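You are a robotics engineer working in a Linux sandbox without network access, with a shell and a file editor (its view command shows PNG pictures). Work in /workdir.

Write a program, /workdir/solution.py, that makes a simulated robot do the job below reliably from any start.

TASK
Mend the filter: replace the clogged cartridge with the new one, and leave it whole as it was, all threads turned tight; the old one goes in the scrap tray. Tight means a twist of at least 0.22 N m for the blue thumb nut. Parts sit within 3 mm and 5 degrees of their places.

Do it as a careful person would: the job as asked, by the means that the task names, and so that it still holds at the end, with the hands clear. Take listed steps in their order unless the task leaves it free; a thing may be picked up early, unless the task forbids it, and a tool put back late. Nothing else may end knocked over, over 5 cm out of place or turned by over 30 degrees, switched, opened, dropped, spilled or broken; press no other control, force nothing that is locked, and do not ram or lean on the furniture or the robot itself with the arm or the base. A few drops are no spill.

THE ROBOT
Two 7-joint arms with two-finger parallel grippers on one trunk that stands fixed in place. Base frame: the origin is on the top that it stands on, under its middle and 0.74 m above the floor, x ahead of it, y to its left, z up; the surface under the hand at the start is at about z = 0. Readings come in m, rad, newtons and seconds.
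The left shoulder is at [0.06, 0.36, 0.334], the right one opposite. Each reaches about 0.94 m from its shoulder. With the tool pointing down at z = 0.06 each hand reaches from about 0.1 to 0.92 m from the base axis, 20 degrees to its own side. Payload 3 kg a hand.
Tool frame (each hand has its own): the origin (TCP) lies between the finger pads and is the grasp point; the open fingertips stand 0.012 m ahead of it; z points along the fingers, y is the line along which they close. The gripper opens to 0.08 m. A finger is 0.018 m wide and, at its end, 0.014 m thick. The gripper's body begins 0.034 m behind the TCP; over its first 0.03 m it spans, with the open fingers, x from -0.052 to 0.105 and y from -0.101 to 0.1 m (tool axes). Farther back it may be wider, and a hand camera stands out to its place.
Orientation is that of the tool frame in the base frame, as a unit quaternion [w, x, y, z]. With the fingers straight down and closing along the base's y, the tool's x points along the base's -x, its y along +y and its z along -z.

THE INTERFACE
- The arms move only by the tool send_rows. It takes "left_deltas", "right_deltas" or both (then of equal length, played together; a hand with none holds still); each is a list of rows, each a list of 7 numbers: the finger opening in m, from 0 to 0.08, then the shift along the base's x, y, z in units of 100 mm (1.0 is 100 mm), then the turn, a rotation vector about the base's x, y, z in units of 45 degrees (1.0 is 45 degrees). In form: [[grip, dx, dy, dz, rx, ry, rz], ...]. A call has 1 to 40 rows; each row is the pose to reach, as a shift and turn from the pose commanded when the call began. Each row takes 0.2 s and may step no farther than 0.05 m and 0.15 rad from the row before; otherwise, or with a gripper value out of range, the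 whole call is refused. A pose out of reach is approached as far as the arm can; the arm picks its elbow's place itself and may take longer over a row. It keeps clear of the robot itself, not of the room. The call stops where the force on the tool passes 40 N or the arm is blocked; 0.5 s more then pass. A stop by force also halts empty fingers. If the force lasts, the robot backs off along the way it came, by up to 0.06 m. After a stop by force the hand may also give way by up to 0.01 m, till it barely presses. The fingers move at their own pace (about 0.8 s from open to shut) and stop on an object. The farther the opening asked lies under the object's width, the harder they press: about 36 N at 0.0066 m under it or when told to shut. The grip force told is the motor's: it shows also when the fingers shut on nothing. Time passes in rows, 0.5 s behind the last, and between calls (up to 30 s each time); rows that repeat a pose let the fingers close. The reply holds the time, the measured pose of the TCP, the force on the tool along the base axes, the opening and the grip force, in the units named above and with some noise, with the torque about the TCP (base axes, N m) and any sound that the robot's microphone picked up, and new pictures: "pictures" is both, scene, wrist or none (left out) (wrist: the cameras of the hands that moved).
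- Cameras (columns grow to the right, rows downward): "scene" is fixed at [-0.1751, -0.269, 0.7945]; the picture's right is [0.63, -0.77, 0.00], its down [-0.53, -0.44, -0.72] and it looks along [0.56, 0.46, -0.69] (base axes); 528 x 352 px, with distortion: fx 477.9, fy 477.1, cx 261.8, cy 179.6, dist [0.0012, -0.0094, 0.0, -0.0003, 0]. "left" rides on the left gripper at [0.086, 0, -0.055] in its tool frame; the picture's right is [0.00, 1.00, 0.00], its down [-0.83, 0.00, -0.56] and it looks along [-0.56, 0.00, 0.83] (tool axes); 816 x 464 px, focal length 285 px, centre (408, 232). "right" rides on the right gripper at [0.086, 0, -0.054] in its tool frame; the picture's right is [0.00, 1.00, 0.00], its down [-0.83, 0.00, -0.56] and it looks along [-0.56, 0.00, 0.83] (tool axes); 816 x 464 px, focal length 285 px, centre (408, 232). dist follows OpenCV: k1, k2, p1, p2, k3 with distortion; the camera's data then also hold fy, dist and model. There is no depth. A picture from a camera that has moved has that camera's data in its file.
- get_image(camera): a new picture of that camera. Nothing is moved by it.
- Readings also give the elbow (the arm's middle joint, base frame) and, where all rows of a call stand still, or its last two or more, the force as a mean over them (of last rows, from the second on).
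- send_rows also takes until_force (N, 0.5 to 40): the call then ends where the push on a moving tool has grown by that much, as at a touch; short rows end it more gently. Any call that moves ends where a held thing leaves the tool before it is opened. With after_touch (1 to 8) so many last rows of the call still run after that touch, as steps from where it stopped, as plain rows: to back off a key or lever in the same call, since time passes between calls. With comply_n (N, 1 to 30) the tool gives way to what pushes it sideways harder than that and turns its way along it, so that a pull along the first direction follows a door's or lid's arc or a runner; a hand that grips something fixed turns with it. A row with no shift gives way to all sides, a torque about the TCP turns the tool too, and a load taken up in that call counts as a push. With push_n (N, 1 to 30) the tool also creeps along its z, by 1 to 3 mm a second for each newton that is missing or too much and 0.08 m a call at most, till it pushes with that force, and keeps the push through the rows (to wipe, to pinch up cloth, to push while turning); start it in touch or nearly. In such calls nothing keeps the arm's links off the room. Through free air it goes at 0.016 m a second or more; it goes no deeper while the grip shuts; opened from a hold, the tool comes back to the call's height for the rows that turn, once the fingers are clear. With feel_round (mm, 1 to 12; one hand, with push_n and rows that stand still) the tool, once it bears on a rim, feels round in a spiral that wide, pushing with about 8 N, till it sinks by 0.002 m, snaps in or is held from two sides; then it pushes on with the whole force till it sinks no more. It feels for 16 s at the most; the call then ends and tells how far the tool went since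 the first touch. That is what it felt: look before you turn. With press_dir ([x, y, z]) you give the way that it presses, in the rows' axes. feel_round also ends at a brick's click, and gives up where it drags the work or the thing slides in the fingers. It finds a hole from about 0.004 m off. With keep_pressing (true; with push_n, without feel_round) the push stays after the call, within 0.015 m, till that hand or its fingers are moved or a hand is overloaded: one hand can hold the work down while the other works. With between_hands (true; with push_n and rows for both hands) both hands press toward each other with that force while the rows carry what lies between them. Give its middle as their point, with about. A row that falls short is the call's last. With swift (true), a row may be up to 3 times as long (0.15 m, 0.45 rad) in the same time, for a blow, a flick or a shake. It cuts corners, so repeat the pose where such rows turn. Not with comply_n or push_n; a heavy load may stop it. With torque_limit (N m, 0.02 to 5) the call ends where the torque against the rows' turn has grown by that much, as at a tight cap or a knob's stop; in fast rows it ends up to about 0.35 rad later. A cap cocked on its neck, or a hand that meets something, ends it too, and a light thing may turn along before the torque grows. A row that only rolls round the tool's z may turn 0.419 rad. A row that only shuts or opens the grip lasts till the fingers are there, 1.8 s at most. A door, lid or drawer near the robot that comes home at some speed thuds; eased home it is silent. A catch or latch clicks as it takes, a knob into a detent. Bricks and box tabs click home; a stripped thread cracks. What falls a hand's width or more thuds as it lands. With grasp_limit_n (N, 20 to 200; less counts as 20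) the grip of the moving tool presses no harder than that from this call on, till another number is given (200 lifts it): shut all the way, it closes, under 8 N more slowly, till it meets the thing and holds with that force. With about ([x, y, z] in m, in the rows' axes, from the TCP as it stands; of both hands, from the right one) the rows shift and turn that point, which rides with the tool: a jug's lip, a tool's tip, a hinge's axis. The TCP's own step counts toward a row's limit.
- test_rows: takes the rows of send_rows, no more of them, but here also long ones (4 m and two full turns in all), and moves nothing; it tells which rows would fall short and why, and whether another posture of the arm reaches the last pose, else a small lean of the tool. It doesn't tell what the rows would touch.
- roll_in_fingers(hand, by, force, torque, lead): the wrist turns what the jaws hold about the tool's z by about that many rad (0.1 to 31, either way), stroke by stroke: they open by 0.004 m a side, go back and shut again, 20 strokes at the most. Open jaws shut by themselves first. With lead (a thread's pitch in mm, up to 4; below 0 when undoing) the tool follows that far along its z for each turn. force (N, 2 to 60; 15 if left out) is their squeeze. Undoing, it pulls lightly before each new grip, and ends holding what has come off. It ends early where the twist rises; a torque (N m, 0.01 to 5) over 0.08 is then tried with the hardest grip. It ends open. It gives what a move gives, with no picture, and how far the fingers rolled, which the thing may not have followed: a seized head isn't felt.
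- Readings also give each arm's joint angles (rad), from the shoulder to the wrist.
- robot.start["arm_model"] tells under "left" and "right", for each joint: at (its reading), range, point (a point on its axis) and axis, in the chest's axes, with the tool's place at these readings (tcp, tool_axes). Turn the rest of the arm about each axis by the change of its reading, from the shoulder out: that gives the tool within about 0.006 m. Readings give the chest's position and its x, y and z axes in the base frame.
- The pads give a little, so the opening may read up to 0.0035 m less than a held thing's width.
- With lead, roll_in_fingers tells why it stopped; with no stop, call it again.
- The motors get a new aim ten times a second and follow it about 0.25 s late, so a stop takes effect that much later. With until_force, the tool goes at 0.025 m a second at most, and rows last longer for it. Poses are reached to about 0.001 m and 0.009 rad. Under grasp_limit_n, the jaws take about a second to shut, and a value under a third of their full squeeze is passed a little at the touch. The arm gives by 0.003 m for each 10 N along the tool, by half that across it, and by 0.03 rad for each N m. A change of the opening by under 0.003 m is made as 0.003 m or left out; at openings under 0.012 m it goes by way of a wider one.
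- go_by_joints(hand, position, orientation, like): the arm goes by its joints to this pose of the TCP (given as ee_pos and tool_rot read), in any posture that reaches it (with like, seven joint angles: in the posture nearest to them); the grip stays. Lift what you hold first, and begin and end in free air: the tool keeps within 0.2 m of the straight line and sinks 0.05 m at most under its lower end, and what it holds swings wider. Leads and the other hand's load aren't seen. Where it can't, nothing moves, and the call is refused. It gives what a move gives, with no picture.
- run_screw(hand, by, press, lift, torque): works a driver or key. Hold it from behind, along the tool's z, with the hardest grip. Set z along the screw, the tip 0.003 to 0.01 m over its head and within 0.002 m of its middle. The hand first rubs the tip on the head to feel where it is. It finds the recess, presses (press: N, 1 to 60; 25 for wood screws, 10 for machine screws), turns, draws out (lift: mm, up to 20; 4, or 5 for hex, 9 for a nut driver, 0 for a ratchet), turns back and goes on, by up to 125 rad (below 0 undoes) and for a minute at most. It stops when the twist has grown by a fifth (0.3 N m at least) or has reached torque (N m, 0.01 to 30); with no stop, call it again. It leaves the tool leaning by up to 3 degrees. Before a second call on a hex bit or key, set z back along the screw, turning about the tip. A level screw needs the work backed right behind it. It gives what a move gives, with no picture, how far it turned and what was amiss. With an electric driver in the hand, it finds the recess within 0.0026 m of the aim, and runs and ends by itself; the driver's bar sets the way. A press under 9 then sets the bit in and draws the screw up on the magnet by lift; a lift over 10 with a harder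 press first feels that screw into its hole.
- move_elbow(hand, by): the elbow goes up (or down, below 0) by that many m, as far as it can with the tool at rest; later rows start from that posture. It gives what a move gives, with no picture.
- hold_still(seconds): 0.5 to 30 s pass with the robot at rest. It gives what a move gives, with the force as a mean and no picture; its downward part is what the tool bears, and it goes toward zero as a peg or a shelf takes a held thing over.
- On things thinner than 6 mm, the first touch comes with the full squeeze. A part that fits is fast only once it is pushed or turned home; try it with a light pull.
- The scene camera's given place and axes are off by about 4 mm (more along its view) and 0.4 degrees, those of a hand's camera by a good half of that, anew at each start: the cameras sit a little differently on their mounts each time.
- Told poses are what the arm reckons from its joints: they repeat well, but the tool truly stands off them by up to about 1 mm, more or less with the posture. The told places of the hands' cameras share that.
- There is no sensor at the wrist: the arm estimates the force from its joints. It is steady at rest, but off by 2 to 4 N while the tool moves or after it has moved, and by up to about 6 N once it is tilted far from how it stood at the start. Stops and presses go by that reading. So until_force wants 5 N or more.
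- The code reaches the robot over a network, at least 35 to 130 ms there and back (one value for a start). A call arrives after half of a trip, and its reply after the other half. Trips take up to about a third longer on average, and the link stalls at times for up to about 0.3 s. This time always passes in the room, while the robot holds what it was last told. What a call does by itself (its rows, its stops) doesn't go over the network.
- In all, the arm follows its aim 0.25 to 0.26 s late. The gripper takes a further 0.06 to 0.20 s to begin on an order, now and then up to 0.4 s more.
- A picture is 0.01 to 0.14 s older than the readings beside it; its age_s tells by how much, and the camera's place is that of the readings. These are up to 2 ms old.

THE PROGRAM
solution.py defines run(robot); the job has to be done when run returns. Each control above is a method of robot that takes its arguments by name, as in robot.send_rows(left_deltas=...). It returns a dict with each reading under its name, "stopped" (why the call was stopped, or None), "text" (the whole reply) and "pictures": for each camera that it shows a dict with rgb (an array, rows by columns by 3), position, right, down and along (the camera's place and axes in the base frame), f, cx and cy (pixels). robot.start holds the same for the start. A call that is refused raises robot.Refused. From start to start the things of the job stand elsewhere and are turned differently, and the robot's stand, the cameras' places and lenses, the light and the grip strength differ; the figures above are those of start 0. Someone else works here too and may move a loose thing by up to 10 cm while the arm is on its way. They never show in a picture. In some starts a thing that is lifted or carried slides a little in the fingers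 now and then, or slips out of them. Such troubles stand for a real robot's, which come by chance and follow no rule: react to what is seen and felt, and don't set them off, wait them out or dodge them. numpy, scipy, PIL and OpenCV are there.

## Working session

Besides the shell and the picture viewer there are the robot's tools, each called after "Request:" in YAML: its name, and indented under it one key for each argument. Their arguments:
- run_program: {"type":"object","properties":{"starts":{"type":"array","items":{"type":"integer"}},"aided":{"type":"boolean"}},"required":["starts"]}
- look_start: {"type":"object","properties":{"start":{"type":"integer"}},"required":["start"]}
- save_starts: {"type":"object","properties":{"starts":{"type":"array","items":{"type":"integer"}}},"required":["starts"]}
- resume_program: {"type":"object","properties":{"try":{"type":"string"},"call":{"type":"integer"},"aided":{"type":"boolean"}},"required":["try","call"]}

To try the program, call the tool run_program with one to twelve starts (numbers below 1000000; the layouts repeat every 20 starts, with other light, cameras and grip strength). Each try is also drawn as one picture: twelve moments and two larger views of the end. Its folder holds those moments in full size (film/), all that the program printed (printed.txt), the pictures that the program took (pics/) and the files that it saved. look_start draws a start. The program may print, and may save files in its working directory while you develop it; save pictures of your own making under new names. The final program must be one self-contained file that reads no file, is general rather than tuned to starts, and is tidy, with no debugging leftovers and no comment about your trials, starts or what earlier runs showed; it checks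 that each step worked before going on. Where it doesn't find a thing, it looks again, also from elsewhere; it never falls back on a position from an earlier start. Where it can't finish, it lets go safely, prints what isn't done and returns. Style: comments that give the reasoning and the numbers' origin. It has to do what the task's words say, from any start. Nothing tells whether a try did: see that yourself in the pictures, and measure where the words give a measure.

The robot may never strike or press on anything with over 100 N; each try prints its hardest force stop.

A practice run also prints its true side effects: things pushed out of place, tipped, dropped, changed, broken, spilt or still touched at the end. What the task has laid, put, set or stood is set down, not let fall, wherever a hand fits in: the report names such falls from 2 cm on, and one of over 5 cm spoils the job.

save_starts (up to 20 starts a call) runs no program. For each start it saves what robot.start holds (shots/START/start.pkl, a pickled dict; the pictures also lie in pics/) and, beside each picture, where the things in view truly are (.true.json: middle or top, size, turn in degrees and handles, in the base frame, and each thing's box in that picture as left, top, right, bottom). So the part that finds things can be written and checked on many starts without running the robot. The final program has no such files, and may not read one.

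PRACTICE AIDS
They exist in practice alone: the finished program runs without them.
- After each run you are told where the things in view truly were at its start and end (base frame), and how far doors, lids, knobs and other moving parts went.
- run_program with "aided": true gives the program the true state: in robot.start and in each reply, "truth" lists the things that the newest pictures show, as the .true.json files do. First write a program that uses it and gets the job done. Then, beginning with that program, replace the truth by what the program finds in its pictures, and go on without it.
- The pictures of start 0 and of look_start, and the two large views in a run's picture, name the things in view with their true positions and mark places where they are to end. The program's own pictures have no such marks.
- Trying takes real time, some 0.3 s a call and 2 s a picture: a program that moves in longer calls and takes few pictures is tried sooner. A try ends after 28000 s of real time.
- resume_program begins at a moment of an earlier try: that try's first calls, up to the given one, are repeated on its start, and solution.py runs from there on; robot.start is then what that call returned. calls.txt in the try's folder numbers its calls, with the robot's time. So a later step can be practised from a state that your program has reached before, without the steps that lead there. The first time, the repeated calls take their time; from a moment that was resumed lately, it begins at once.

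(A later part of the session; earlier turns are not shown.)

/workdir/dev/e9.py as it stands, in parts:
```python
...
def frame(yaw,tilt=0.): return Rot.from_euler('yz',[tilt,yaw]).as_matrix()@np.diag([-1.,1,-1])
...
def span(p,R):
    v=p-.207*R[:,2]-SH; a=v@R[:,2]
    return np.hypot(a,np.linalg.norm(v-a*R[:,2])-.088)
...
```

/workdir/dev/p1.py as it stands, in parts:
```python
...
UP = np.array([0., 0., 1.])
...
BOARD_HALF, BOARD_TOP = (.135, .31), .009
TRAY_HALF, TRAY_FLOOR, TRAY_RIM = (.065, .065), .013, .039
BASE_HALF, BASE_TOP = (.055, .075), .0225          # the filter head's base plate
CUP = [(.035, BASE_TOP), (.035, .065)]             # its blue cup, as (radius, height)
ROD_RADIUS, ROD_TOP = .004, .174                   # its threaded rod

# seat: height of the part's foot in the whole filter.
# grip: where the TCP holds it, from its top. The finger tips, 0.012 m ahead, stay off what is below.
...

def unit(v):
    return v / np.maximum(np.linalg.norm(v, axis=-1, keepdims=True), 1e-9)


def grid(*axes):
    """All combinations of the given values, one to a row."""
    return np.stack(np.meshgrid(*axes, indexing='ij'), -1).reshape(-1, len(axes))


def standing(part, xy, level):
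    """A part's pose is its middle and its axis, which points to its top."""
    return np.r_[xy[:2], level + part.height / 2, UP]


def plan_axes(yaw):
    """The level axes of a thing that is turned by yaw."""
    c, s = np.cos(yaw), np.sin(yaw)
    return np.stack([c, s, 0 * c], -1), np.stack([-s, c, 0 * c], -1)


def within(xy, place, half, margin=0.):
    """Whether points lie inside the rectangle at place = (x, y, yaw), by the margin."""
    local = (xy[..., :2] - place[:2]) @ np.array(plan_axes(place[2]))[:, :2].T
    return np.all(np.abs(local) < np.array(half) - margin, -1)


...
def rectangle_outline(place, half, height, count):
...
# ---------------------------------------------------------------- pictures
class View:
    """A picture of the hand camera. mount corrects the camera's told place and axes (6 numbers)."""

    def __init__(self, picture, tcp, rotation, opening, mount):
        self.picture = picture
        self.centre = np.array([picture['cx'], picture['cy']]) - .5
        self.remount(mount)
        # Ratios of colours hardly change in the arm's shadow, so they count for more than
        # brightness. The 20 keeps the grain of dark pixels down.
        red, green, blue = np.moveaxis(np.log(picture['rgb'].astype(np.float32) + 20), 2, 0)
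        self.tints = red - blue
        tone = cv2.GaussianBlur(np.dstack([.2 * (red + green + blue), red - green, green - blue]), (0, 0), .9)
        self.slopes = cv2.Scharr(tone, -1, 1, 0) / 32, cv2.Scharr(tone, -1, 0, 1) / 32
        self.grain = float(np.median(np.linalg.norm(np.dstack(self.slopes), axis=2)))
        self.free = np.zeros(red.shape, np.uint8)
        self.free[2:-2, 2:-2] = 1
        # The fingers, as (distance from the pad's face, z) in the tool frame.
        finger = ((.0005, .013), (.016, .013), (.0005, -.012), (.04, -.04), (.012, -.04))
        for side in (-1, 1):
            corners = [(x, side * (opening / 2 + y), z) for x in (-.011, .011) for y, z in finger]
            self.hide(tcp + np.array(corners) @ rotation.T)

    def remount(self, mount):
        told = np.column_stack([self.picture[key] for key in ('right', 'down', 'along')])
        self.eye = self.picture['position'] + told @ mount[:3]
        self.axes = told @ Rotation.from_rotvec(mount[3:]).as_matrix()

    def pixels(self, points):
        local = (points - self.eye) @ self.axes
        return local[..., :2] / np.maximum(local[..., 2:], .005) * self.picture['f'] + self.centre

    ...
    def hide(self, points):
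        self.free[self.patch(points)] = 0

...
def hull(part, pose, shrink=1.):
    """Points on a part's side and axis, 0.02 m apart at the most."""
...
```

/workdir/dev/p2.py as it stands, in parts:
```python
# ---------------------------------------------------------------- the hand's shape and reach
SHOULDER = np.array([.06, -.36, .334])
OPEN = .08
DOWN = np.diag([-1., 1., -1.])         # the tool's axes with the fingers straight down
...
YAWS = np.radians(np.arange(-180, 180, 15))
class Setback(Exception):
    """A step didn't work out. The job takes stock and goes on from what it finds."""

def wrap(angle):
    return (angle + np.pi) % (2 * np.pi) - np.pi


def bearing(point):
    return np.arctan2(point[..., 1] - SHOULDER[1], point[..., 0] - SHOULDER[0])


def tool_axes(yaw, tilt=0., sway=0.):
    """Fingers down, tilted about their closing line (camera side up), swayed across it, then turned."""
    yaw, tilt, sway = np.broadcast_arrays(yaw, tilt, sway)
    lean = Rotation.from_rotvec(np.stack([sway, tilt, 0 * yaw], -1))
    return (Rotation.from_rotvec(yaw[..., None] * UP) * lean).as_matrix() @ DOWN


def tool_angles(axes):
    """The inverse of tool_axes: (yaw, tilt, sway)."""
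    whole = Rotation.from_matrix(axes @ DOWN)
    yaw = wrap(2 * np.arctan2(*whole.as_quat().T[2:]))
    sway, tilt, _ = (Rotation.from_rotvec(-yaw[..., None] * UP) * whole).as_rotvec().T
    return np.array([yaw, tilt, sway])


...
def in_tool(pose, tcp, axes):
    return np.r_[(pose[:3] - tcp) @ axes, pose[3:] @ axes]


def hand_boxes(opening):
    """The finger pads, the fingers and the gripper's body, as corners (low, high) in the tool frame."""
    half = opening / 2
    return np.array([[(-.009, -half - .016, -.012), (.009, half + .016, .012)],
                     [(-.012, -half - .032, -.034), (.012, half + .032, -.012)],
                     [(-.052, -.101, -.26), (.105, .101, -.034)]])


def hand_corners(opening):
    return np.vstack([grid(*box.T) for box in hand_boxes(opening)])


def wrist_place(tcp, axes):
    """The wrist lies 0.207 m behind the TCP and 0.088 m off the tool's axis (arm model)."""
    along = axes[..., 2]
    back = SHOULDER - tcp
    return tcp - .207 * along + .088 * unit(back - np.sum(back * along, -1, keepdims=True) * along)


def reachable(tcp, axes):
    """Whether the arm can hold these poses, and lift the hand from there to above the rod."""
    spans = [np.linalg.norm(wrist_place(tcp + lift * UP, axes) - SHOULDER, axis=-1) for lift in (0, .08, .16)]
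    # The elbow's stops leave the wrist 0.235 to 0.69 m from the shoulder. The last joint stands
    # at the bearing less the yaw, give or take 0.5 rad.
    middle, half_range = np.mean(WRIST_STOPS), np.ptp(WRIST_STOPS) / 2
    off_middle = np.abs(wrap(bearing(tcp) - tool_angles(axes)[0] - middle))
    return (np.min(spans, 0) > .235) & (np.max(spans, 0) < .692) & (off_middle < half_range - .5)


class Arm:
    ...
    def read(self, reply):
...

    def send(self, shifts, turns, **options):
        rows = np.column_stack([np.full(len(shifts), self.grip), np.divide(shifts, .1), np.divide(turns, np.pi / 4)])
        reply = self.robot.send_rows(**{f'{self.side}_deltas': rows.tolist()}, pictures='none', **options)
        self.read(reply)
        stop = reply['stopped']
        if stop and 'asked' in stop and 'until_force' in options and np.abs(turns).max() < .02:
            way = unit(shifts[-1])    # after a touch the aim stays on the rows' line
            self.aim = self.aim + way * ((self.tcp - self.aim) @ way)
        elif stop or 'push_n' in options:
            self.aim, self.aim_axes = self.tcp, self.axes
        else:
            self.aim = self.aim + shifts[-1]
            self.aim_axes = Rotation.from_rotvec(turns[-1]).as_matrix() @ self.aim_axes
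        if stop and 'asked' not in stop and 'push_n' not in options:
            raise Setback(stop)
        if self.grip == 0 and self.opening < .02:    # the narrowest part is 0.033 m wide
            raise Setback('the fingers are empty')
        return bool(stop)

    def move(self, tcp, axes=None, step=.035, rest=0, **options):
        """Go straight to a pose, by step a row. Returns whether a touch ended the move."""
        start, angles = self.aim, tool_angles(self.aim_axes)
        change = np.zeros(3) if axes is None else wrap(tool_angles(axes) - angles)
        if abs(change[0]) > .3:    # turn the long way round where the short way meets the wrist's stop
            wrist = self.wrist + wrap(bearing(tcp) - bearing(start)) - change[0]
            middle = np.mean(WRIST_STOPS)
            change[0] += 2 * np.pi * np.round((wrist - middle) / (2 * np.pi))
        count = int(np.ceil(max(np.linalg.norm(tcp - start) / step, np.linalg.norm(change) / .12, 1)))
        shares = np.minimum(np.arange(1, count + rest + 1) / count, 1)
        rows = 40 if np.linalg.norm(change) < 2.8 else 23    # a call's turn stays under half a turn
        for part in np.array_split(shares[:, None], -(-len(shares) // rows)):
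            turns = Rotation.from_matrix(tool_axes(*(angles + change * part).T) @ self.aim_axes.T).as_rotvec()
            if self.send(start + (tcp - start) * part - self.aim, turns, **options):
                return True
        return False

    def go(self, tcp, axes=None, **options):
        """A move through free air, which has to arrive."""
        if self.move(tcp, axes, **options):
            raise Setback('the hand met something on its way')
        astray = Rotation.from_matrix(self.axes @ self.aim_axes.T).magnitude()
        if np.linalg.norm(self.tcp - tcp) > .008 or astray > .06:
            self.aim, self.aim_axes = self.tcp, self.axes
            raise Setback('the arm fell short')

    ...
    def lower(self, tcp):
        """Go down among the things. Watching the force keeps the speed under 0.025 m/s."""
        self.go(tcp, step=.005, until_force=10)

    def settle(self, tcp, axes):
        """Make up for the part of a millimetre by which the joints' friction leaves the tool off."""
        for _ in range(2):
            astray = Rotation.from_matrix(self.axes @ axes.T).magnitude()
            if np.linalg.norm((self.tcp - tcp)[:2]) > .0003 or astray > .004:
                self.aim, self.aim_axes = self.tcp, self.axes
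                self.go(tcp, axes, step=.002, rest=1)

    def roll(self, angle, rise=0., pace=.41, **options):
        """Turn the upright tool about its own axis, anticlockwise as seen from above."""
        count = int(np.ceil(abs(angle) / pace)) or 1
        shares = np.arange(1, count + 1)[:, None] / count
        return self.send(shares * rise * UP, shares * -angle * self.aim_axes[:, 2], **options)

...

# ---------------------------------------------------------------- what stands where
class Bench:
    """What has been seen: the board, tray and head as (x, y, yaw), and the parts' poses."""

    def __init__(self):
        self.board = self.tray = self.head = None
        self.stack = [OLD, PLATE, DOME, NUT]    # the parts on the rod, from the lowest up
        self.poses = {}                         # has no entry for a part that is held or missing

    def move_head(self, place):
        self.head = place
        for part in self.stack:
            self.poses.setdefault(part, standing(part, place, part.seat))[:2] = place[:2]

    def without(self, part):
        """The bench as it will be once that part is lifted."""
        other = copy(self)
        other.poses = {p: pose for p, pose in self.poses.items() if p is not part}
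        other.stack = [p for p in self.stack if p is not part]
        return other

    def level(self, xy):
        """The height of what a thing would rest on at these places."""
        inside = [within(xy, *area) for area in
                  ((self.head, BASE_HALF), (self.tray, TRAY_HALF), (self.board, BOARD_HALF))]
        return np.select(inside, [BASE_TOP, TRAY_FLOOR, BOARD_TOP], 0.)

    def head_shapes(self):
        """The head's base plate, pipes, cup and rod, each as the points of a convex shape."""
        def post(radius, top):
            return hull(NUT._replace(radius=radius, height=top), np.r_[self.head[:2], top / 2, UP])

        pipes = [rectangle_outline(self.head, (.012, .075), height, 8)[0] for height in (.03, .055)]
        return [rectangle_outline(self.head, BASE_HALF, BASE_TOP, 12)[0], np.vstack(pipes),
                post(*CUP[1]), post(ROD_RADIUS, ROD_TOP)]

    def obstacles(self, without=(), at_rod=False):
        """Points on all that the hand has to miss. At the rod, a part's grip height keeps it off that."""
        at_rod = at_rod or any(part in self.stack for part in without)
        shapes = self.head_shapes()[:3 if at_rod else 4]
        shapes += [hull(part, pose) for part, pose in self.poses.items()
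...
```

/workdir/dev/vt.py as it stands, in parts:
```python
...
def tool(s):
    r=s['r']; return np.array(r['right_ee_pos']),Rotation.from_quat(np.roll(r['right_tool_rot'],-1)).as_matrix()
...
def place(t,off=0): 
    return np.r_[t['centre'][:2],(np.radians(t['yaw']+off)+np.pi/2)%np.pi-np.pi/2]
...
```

View /workdir/dev/a.png

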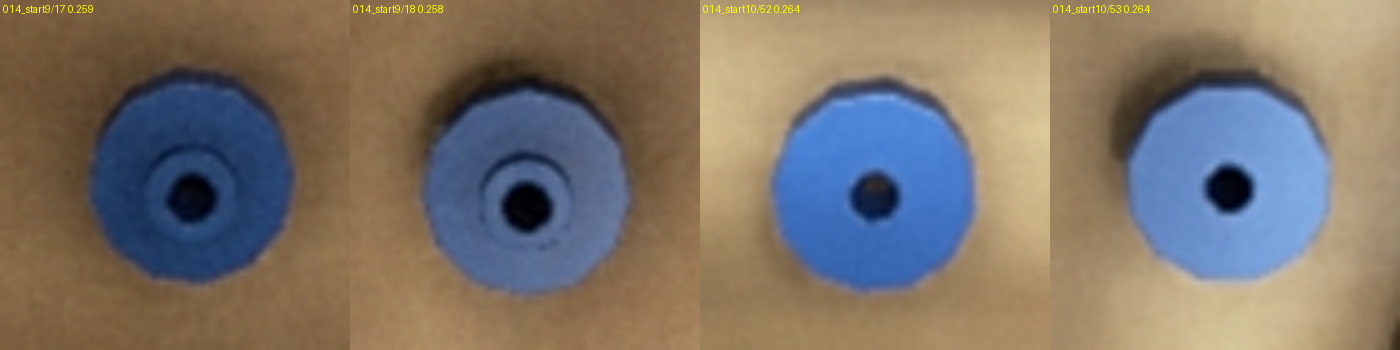

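```bash
cd /workdir/dev; cp p1.py o1.py; cp p2.py o2.py; cp p3.py o3.py; python - <<'EOF'
import re
s=open('p1.py').read()
a=s.index("# seat: height"); b=s.index("def unit(v)")
s=s[:a]+'''# seat: the height of the part's foot in the whole filter.
# depth: how far under its top the TCP holds it. The finger tips, 0.012 m ahead, stay off what is below.
# tilt: the tool's best tilt. The rod, 0.037 m proud of a cartridge, would keep an upright hand
#   from taking more than 7 mm of it between the pads.
# profile: its rims, as (radius, height over its foot).
# marks: circles on its end faces, as (radius, height, the way that the face looks).
# tint: the range of its ln(red / blue).
Part = namedtuple('Part', 'name radius height seat depth tilt profile marks tint')
CARTRIDGE = (.0205, .078, .059, .012, np.radians(37.5),
             ((.0205, 0), (.0205, .004), (.0205, .074), (.0205, .078)), ((.0077, .078, 1), (.0077, 0, -1)))
OLD = Part('clogged cartridge', *CARTRIDGE, (.25, 9))
NEW = Part('new cartridge', *CARTRIDGE, (-.35, .3))
PLATE = Part('pressure plate', .019, .012, .137, -.0015, 0, ((.0189, .0006), (.0189, .012)),
             ((.0042, .012, 1), (.0042, 0, -1)), (.4, 9))
DOME = Part('dome', .029, .097, .059, .010, 0, ((.0292, 0), (.0292, .093), (.0254, .097)),
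            ((.0047, .097, 1),), (-.6, .6))
NUT = Part('thumb nut', .018, .016, .156, .002, 0, ((.0174, .0052), (.0174, .016)),
           ((.0041, .016, 1), (.0041, 0, -1), (.0075, 0, -1)), (-9, -.2))
ONE_WAY = (DOME, NUT)    # the others are the same at both ends


'''+s[b:]
a=s.index("class View:"); b=s.index("        # Ratios of colours")
s=s[:a]+'''CAMERA_PLACE = np.array([.0856, 0, -.0546])                                   # in the tool frame
CAMERA_AXES = np.array([[0, -.8274, -.5617], [1, 0, 0], [0, -.5617, .8274]])    # right, down, along


class View:
    """A picture of the hand camera. mount corrects the camera's place and axes (6 numbers).

    The camera's told place stands off the told TCP by a shift of its own, of up to 1.5 mm.
    It is the TCP that has to meet the things, so the camera's place is reckoned from that.
    """

    def __init__(self, picture, tcp, opening, mount):
        self.picture, self.tcp = picture, tcp
        self.tool = np.column_stack([picture[key] for key in ('right', 'down', 'along')]) @ CAMERA_AXES.T
        self.centre = np.array([picture['cx'], picture['cy']]) - .5
        self.remount(mount)
'''+s[b:]
s=s.replace("self.hide(tcp + np.array(corners) @ rotation.T)","self.hide(tcp + np.array(corners) @ self.tool.T)")
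a=s.index("        told = np.column_stack"); b=s.index("    def pixels(self")
s=s[:a]+'''        self.eye = self.tcp + self.tool @ (CAMERA_PLACE + mount[:3])
        self.axes = self.tool @ CAMERA_AXES @ Rotation.from_rotvec(mount[3:]).as_matrix()

'''+s[b:]
open('p1.py','w').write(s)

s=open('p2.py').read()
def rep(a,b,n=1):
    global s
    assert s.count(a)>=1,a
    s=s.replace(a,b)
rep("SHOULDER = np.array([.06, -.36, .334])\n","SHOULDERS = {'left': np.array([.06, .36, .334]), 'right': np.array([.06, -.36, .334])}\n")
rep('''def wrap(angle):''','''class Blocked(Setback):
    """The arm met something, or a pose was out of its reach."""


def wrap(angle):''')
rep('''def bearing(point):
    return np.arctan2(point[..., 1] - SHOULDER[1], point[..., 0] - SHOULDER[0])''','''def bearing(point, side='right'):
    out = point[..., :2] - SHOULDERS[side][:2]
    return np.arctan2(out[..., 1], out[..., 0])


def within_arm(point, nearest, farthest):
    """The place on the line from the right shoulder to a point that is nearest to it within that span."""
    shoulder = SHOULDERS['right'][:2]
    return shoulder + unit(point[:2] - shoulder) * np.clip(np.hypot(*(point[:2] - shoulder)), nearest, farthest)''')
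rep("def wrist_place(tcp, axes):","def wrist_place(tcp, axes, side):")
rep("back = SHOULDER - tcp","back = SHOULDERS[side] - tcp")
rep("def reachable(tcp, axes):","def reachable(tcp, axes, side):")
rep("    spans = [np.linalg.norm(wrist_place(tcp + lift * UP, axes) - SHOULDER, axis=-1) for lift in (0, .08, .16)]\n",
"    wrists = [wrist_place(tcp + lift * UP, axes, side) for lift in (0, .08, .16)]\n    spans = np.linalg.norm(np.array(wrists) - SHOULDERS[side], axis=-1)\n")
rep("wrap(bearing(tcp) - tool_angles(axes)[0] - middle)","wrap(bearing(tcp, side) - tool_angles(axes)[0] - middle)")
a=s.index("    def send(self"); b=s.index("    def move(self")
s=s[:a]+'''    def send(self, shifts, turns, **options):
        """Send rows. Returns whether they ended at a touch or twist that the options watch for."""
        rows = np.column_stack([np.full(len(shifts), self.grip), np.divide(shifts, .1), np.divide(turns, np.pi / 4)])
        try:
            reply = self.robot.send_rows(**{f'{self.side}_deltas': rows.tolist()}, pictures='none', **options)
        except self.robot.Refused as why:
            raise Blocked(why)
        self.read(reply)
        stop = reply['stopped'] or ''
        if 'asked' in stop and 'until_force' in options and np.abs(turns).max() < .02:
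            way = unit(shifts[-1])    # after a touch the aim stays on the rows' line
            self.aim = self.aim + way * ((self.tcp - self.aim) @ way)
        elif stop or 'push_n' in options:
            self.aim, self.aim_axes = self.tcp, self.axes
        else:
            self.aim = self.aim + shifts[-1]
            self.aim_axes = Rotation.from_rotvec(turns[-1]).as_matrix() @ self.aim_axes
        if 'left the tool' in stop or self.grip == 0 and self.is_empty():
            raise Setback('the fingers are empty')
        if stop and not options:
            raise Blocked(stop)
        return bool(stop)

    def is_empty(self):
        return self.opening < .02    # the narrowest part is 0.033 m wide

'''+s[b:]
rep("wrap(bearing(tcp) - bearing(start)) - change[0]","wrap(bearing(tcp, self.side) - bearing(start, self.side)) - change[0]")
rep("raise Setback('the hand met something on its way')","raise Blocked('the hand met something on its way')")
rep("raise Setback('the arm fell short')","raise Blocked('the arm fell short')")
a=s.index("    def settle(self"); b=s.index("    def roll(self")
s=s[:a]+'''    def lower_exactly(self, tcp):
        """Friction in the joints leaves the tool up to 1 mm off its aim. Make up for that on the
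        last 8 mm, while still going down, since a joint that turns back sticks anew."""
        axes = self.aim_axes
        self.lower(tcp + .008 * UP)
        for height in (.004, 0):
            self.aim = np.r_[(self.aim[:2] + 2 * self.tcp[:2]) / 3, self.aim[2]]
            self.aim_axes = Rotation.from_matrix([self.aim_axes, self.axes]).mean().as_matrix()
            self.go(tcp + height * UP, axes, step=.002, until_force=10)

'''+s[b:]
a=s.index("# ---------------------------------------------------------------- what stands where")
s=s[:a]+'''# ---------------------------------------------------------------- what stands where
class Bench:
    """What has been seen: the board, tray and head as (x, y, yaw), and the parts' poses."""

    def __init__(self):
        self.board = self.tray = self.head = None
        self.stack = [OLD, PLATE, DOME, NUT]    # the parts on the rod, from the lowest up
        self.poses = {}                         # has no entry for a part that is held or missing
        self.spoilt = []                        # plans that the arm could not carry out

    def move_head(self, place):
        self.head = place
        for part in self.stack:
            self.poses.setdefault(part, standing(part, place, part.seat))[:2] = place[:2]

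    def take(self, part):
        """Strike a part off. Returns where it was."""
        self.stack = [other for other in self.stack if other is not part]
        return self.poses.pop(part)

    def without(self, part):
        """The bench as it will be once that part is lifted."""
        other = copy(self)
        other.poses = dict(self.poses)
        other.take(part)
        return other

    def loose_parts(self):
        return [part for part in self.poses if part not in self.stack]

    def level(self, xy):
        """The height of what a thing would rest on at these places."""
        inside = [within(xy, *area) for area in
                  ((self.head, BASE_HALF), (self.tray, TRAY_HALF), (self.board, BOARD_HALF))]
        return np.select(inside, [BASE_TOP, TRAY_FLOOR, BOARD_TOP], 0.)

    def resting(self, part, pose):
        """The nearest pose in which a part stands on an end or lies on its side."""
        if abs(unit(pose[3:])[2]) > .6:
            return np.r_[pose[:2], self.level(pose) + part.height / 2, np.sign(pose[5]) * UP]
        return np.r_[pose[:2], self.level(pose) + part.radius, unit(pose[3:] * [1, 1, 0])]

    def head_shapes(self):
        """The head's base plate, pipes, cup and rod, each as the points of a convex shape."""
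        pipes = [rectangle_outline(self.head, (.012, .075), height, 8)[0] for height in (.03, .055)]
        return [rectangle_outline(self.head, BASE_HALF, BASE_TOP, 12)[0], np.vstack(pipes),
                post(self.head, *CUP[1]), post(self.head, ROD_RADIUS, ROD_TOP)]

    def obstacles(self, without=(), at_rod=False):
        """Points on all that the hand has to miss. At the rod, a part's grip depth keeps it off that."""
        at_rod = at_rod or any(part in self.stack for part in without)
        shapes = self.head_shapes()[:3 if at_rod else 4]
        shapes += [hull(part, pose) for part, pose in self.poses.items()
                   if part not in without and not (at_rod and part in self.stack)]
        # The robot keeps its hands about 0.12 m from the axes of the arms' pedestals.
        shapes += [post(shoulder, .125, .06) + .07 * UP for shoulder in SHOULDERS.values()]
        return np.vstack(shapes + [rectangle_outline(self.tray, TRAY_HALF, TRAY_RIM, 12)[0]])

    def room(self, tcp, axes, opening, obstacles, side='right'):
        """The hand's least clearance at each of these poses; below 0 where it can't be."""
        corners = tcp[:, None] + hand_corners(opening) @ axes.swapaxes(1, 2)
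        x, y, z = np.moveaxis(corners, 2, 0)
        wrist = wrist_place(tcp, axes, side)
        # The leaflet leans back from 0.17 m behind the board's middle, up to the wall at 0.36 m;
        # another wall may stand at y = -0.52. The wrist's housing is 0.075 m in radius.
        behind = self.board[0] + np.minimum(.17 + .7 * z, .36) - x
        above = z - self.level(corners)
        room = np.min([behind.min(1), y.min(1) + .52, 2 * above[:, 8:].min(1), wrist[:, 2] - .1], 0)
        room[(above.min(1) < .0005) | ~reachable(tcp, axes, side)] = -1
        for plan in self.spoilt:    # within 0.03 m and 22 degrees, a pose would fare no better
            room[(np.linalg.norm(tcp - plan.tcp, axis=1) < .03) & (np.sum(axes * plan.axes, (1, 2)) > 2.85)] = -1
        for rows in np.array_split(np.flatnonzero(room > 0), 1 + len(room) // 200):
            local = (obstacles - tcp[rows, None]) @ axes[rows]
            gaps = [np.linalg.norm(local - np.clip(local, *box), axis=2) for box in hand_boxes(opening)]
            gaps.append(np.linalg.norm(obstacles - wrist[rows, None], axis=2) - .075)
            room[rows] = np.minimum(room[rows], np.min(gaps, (0, 2), initial=1))
        return room

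    def in_tray(self, part):
        if part not in self.poses or self.tray is None:
            return False
        points = hull(part, self.poses[part])
        return within(points, self.tray, TRAY_HALF, -.002).all() and points[:, 2].min() < TRAY_FLOOR + .008


def post(xy, radius, height):
    """Points on an upright cylinder that stands on the table."""
    return hull(NUT._replace(radius=radius, height=height), np.r_[xy[:2], height / 2, UP])


# ---------------------------------------------------------------- planning
# A hold is a part's pose in the tool frame. The fingers always close across the part's axis.
Plan = namedtuple('Plan', 'tcp axes')
TILTS = np.radians(np.arange(-90, 91, 7.5))
MOST_TILT = np.radians(64)    # beyond that the wrist comes down on the table
LEAST_ROOM = .003             # the pictures and the arm are each good to about 1 mm
AMPLE_ROOM = .025
END_GRIP = .012               # how far from its end a long part is held when it lies
UPRIGHT, LYING, UPTURNED = range(3)


def gape(part):
    """The opening with which the fingers go round a part."""
    return min(OPEN, 2 * part.radius + .022)


def upright_tilt(hold):
    """The tool's tilt at which a held part stands upright."""
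    return np.arctan2(hold[3], -hold[5])


def fits_over_rod(hold):
    """Whether a part that is held so can go on the rod, with the head in the camera's view."""
    return np.radians(-20) < upright_tilt(hold) < np.radians(48)


def grip_depth(part, tilt):
    """The part's depth, or less where the rod's tip would come within 1.5 mm of the gripper's body."""
    proud = ROD_TOP - part.seat - part.height
    return np.minimum(part.depth, (.0325 - ROD_RADIUS * np.abs(np.sin(tilt))) / np.maximum(np.cos(tilt), .1) - proud)


def lowest(points, axes):
    """The height over the TCP of the lowest of some points that ride with the tool."""
    return (axes[..., 2, :] @ points.T).min(-1)


def grasps(bench, part, obstacles):
    """All the grips of a part for which the hand has room, best first, as (plan, hold)."""
    pose, options = bench.poses[part], []
    spin, lean = grid(YAWS, TILTS).T
    for axis in (pose[3:], -pose[3:]):
        stands = axis[2] > .9
        across = unit(np.cross(axis, [1., 0, 0] if abs(axis[2]) > .9 else UP))
        axes = np.column_stack([np.cross(across, axis), across, axis]) @ tool_axes(spin, lean)
        along = part.height / 2 - grip_depth(part, lean) if stands else max(0, part.height / 2 - END_GRIP) + 0 * lean
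        usable = axes[:, 2, 2] < -np.cos(MOST_TILT)
        tcp, axes = (pose[:3] + along[:, None] * axis)[usable], axes[usable]
        # Tilted fingers reach lower: grip that much higher, by 5 mm at the most.
        tips = tcp[:, 2] + lowest(hand_corners(gape(part))[:8], axes)
        tcp[:, 2] += np.clip(hull(part, pose)[:, 2].min() + .0015 - tips, 0, .005)
        room = bench.room(tcp, axes, gape(part), obstacles)
        yaw, tilt, sway = tool_angles(axes)
        awkward = .002 * np.abs(yaw) + .02 * np.sqrt(np.hypot(tilt - part.tilt * stands, 2 * sway))
        seen = np.r_[pose[:3], pose[3:] if part in ONE_WAY else axis]
        options += [(min(room[i], AMPLE_ROOM) - awkward[i], Plan(tcp[i], axes[i]), in_tool(seen, tcp[i], axes[i]))
                    for i in np.flatnonzero(room > LEAST_ROOM)]
    return [option[1:] for option in sorted(options, key=lambda option: -option[0])]


def placement(bench, part, hold, stance=UPRIGHT, into_tray=False, keep_clear=(), side='right'):
    """The best plan for setting a held part down in that stance, or None."""
    tilt = min(wrap(upright_tilt(hold) + np.array([-1, 1]) * stance * np.pi / 2), key=abs)
    if part.height < part.radius and stance == UPRIGHT and tilt < np.radians(95):
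        tilt = min(tilt, np.pi / 4)    # a flat part that is let go on its edge, at a slant, tips over flat
    if abs(tilt) > MOST_TILT:
        return None
    area, half, level = (bench.tray, TRAY_HALF, TRAY_FLOOR) if into_tray else (bench.board, BOARD_HALF, BOARD_TOP)
    extent = (np.hypot(part.radius, part.height / 2) if stance == LYING else part.radius) + .014
    offsets = grid(*(np.arange(-(n := (h - extent) // .012), n + 1) * .012 for h in half))
    spots = area[:2] + offsets @ np.array(plan_axes(area[2]))[:, :2]
    obstacles = bench.obstacles()
    gaps = np.linalg.norm(spots[:, None] - np.vstack([obstacles, *keep_clear])[:, :2], axis=2).min(1) - extent
    free = (bench.level(spots) == level) & (gaps > 0)
    if not free.any():
        return None
    index, yaw = grid(np.flatnonzero(free), YAWS).T
    spots, gaps = spots[index.astype(int)], gaps[index.astype(int)]
    axes = tool_axes(yaw, tilt)
    foot = np.minimum(lowest(hull(part, hold), axes), lowest(hand_corners(OPEN)[:8], axes) - .001)
    tcp = np.column_stack([spots - (axes @ hold[:3])[:, :2], level - foot])
    room = bench.room(tcp, axes, gape(part), obstacles, side)
    if side == 'left':    # the right hand has to fetch it from there
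        room = np.minimum(room, bench.room(tcp, axes, gape(part), obstacles))
    if stance == LYING and not into_tray:    # it is laid down so that it can be stood up next
        top = axes @ hold[3:]
        grip = tcp + axes @ hold[:3] + top * max(0, part.height / 2 - END_GRIP)
        leaning = tool_axes(np.arctan2(top[:, 1], top[:, 0]), np.pi / 4)
        room = np.minimum(room, bench.room(grip + .003 * UP, leaning, gape(part), obstacles))
    home = bench.tray if into_tray else bench.head
    score = np.minimum(np.minimum(room, gaps), AMPLE_ROOM) - .002 * np.abs(yaw) - .03 * np.hypot(*(spots - home[:2]).T)
    score -= .1 * np.maximum(spots[:, 0] - bench.board[0] - .06, 0)    # rather not next to the leaflet
    best = np.argmax(np.where(room > LEAST_ROOM, score, -1))
    return Plan(tcp[best], axes[best]) if room[best] > LEAST_ROOM else None


def footprint(plan):
    """Points that cover the hand's body at a pose."""
    return plan.tcp + grid(np.linspace(-.052, .105, 7), np.linspace(-.1, .1, 9), [-.034]) @ plan.axes.T
'''
open('p2.py','w').write(s)
EOF
cat t1.py | head -60
```

```text
import sys,time; sys.path.insert(0,'dev')
from common import truth
exec(open('dev/p1.py').read()+open('dev/p2.py').read())
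from vt import place
for s in range(20):
    T=truth(s); b=Bench(); t=T['scrap tray']; b.tray=place(t,90)
    b.board=np.r_[b.tray[:2]-.225*plan_axes(b.tray[2])[1][:2],b.tray[2]]; b.move_head(place(T['filter head'],90)); b.poses[NEW]=np.r_[T['new cartridge']['centre'],UP]
    t0=time.time(); out=[]
    f=lambda p:None if p is None else (np.round(p.tcp[:2],2).tolist(),np.round(np.degrees(tool_angles(p.axes))[:2]).astype(int).tolist())
    def usual(p): return np.r_[0,0,p.height/2+p.grip,0,0,-1]
    for part in (NUT,DOME,PLATE):
        b.stack.pop(); del b.poses[part]
        keep=[footprint(placement(b,PLATE,usual(PLATE)))] if part is DOME else []
        p=placement(b,part,usual(part),keep_clear=keep); b.poses[part]=in_base(usual(part),*p); out.append(f(p))
    g=next((g,p) for g,h in grasps(b,OLD,b.obstacles([OLD])) if (p:=placement(b,OLD,h,True)))
    out.append(f(g[1])); b.stack.pop(); del b.poses[OLD]
    for part in (NEW,PLATE,DOME,NUT):
        G=grasps(b,part,b.obstacles([part])); out.append((len(G),f(G[0][0])[1])); b.stack.append(part); del b.poses[part]; b.move_head(b.head)
    print(s,np.round(b.head[:2],2),*out,round(time.time()-t0,1))
```

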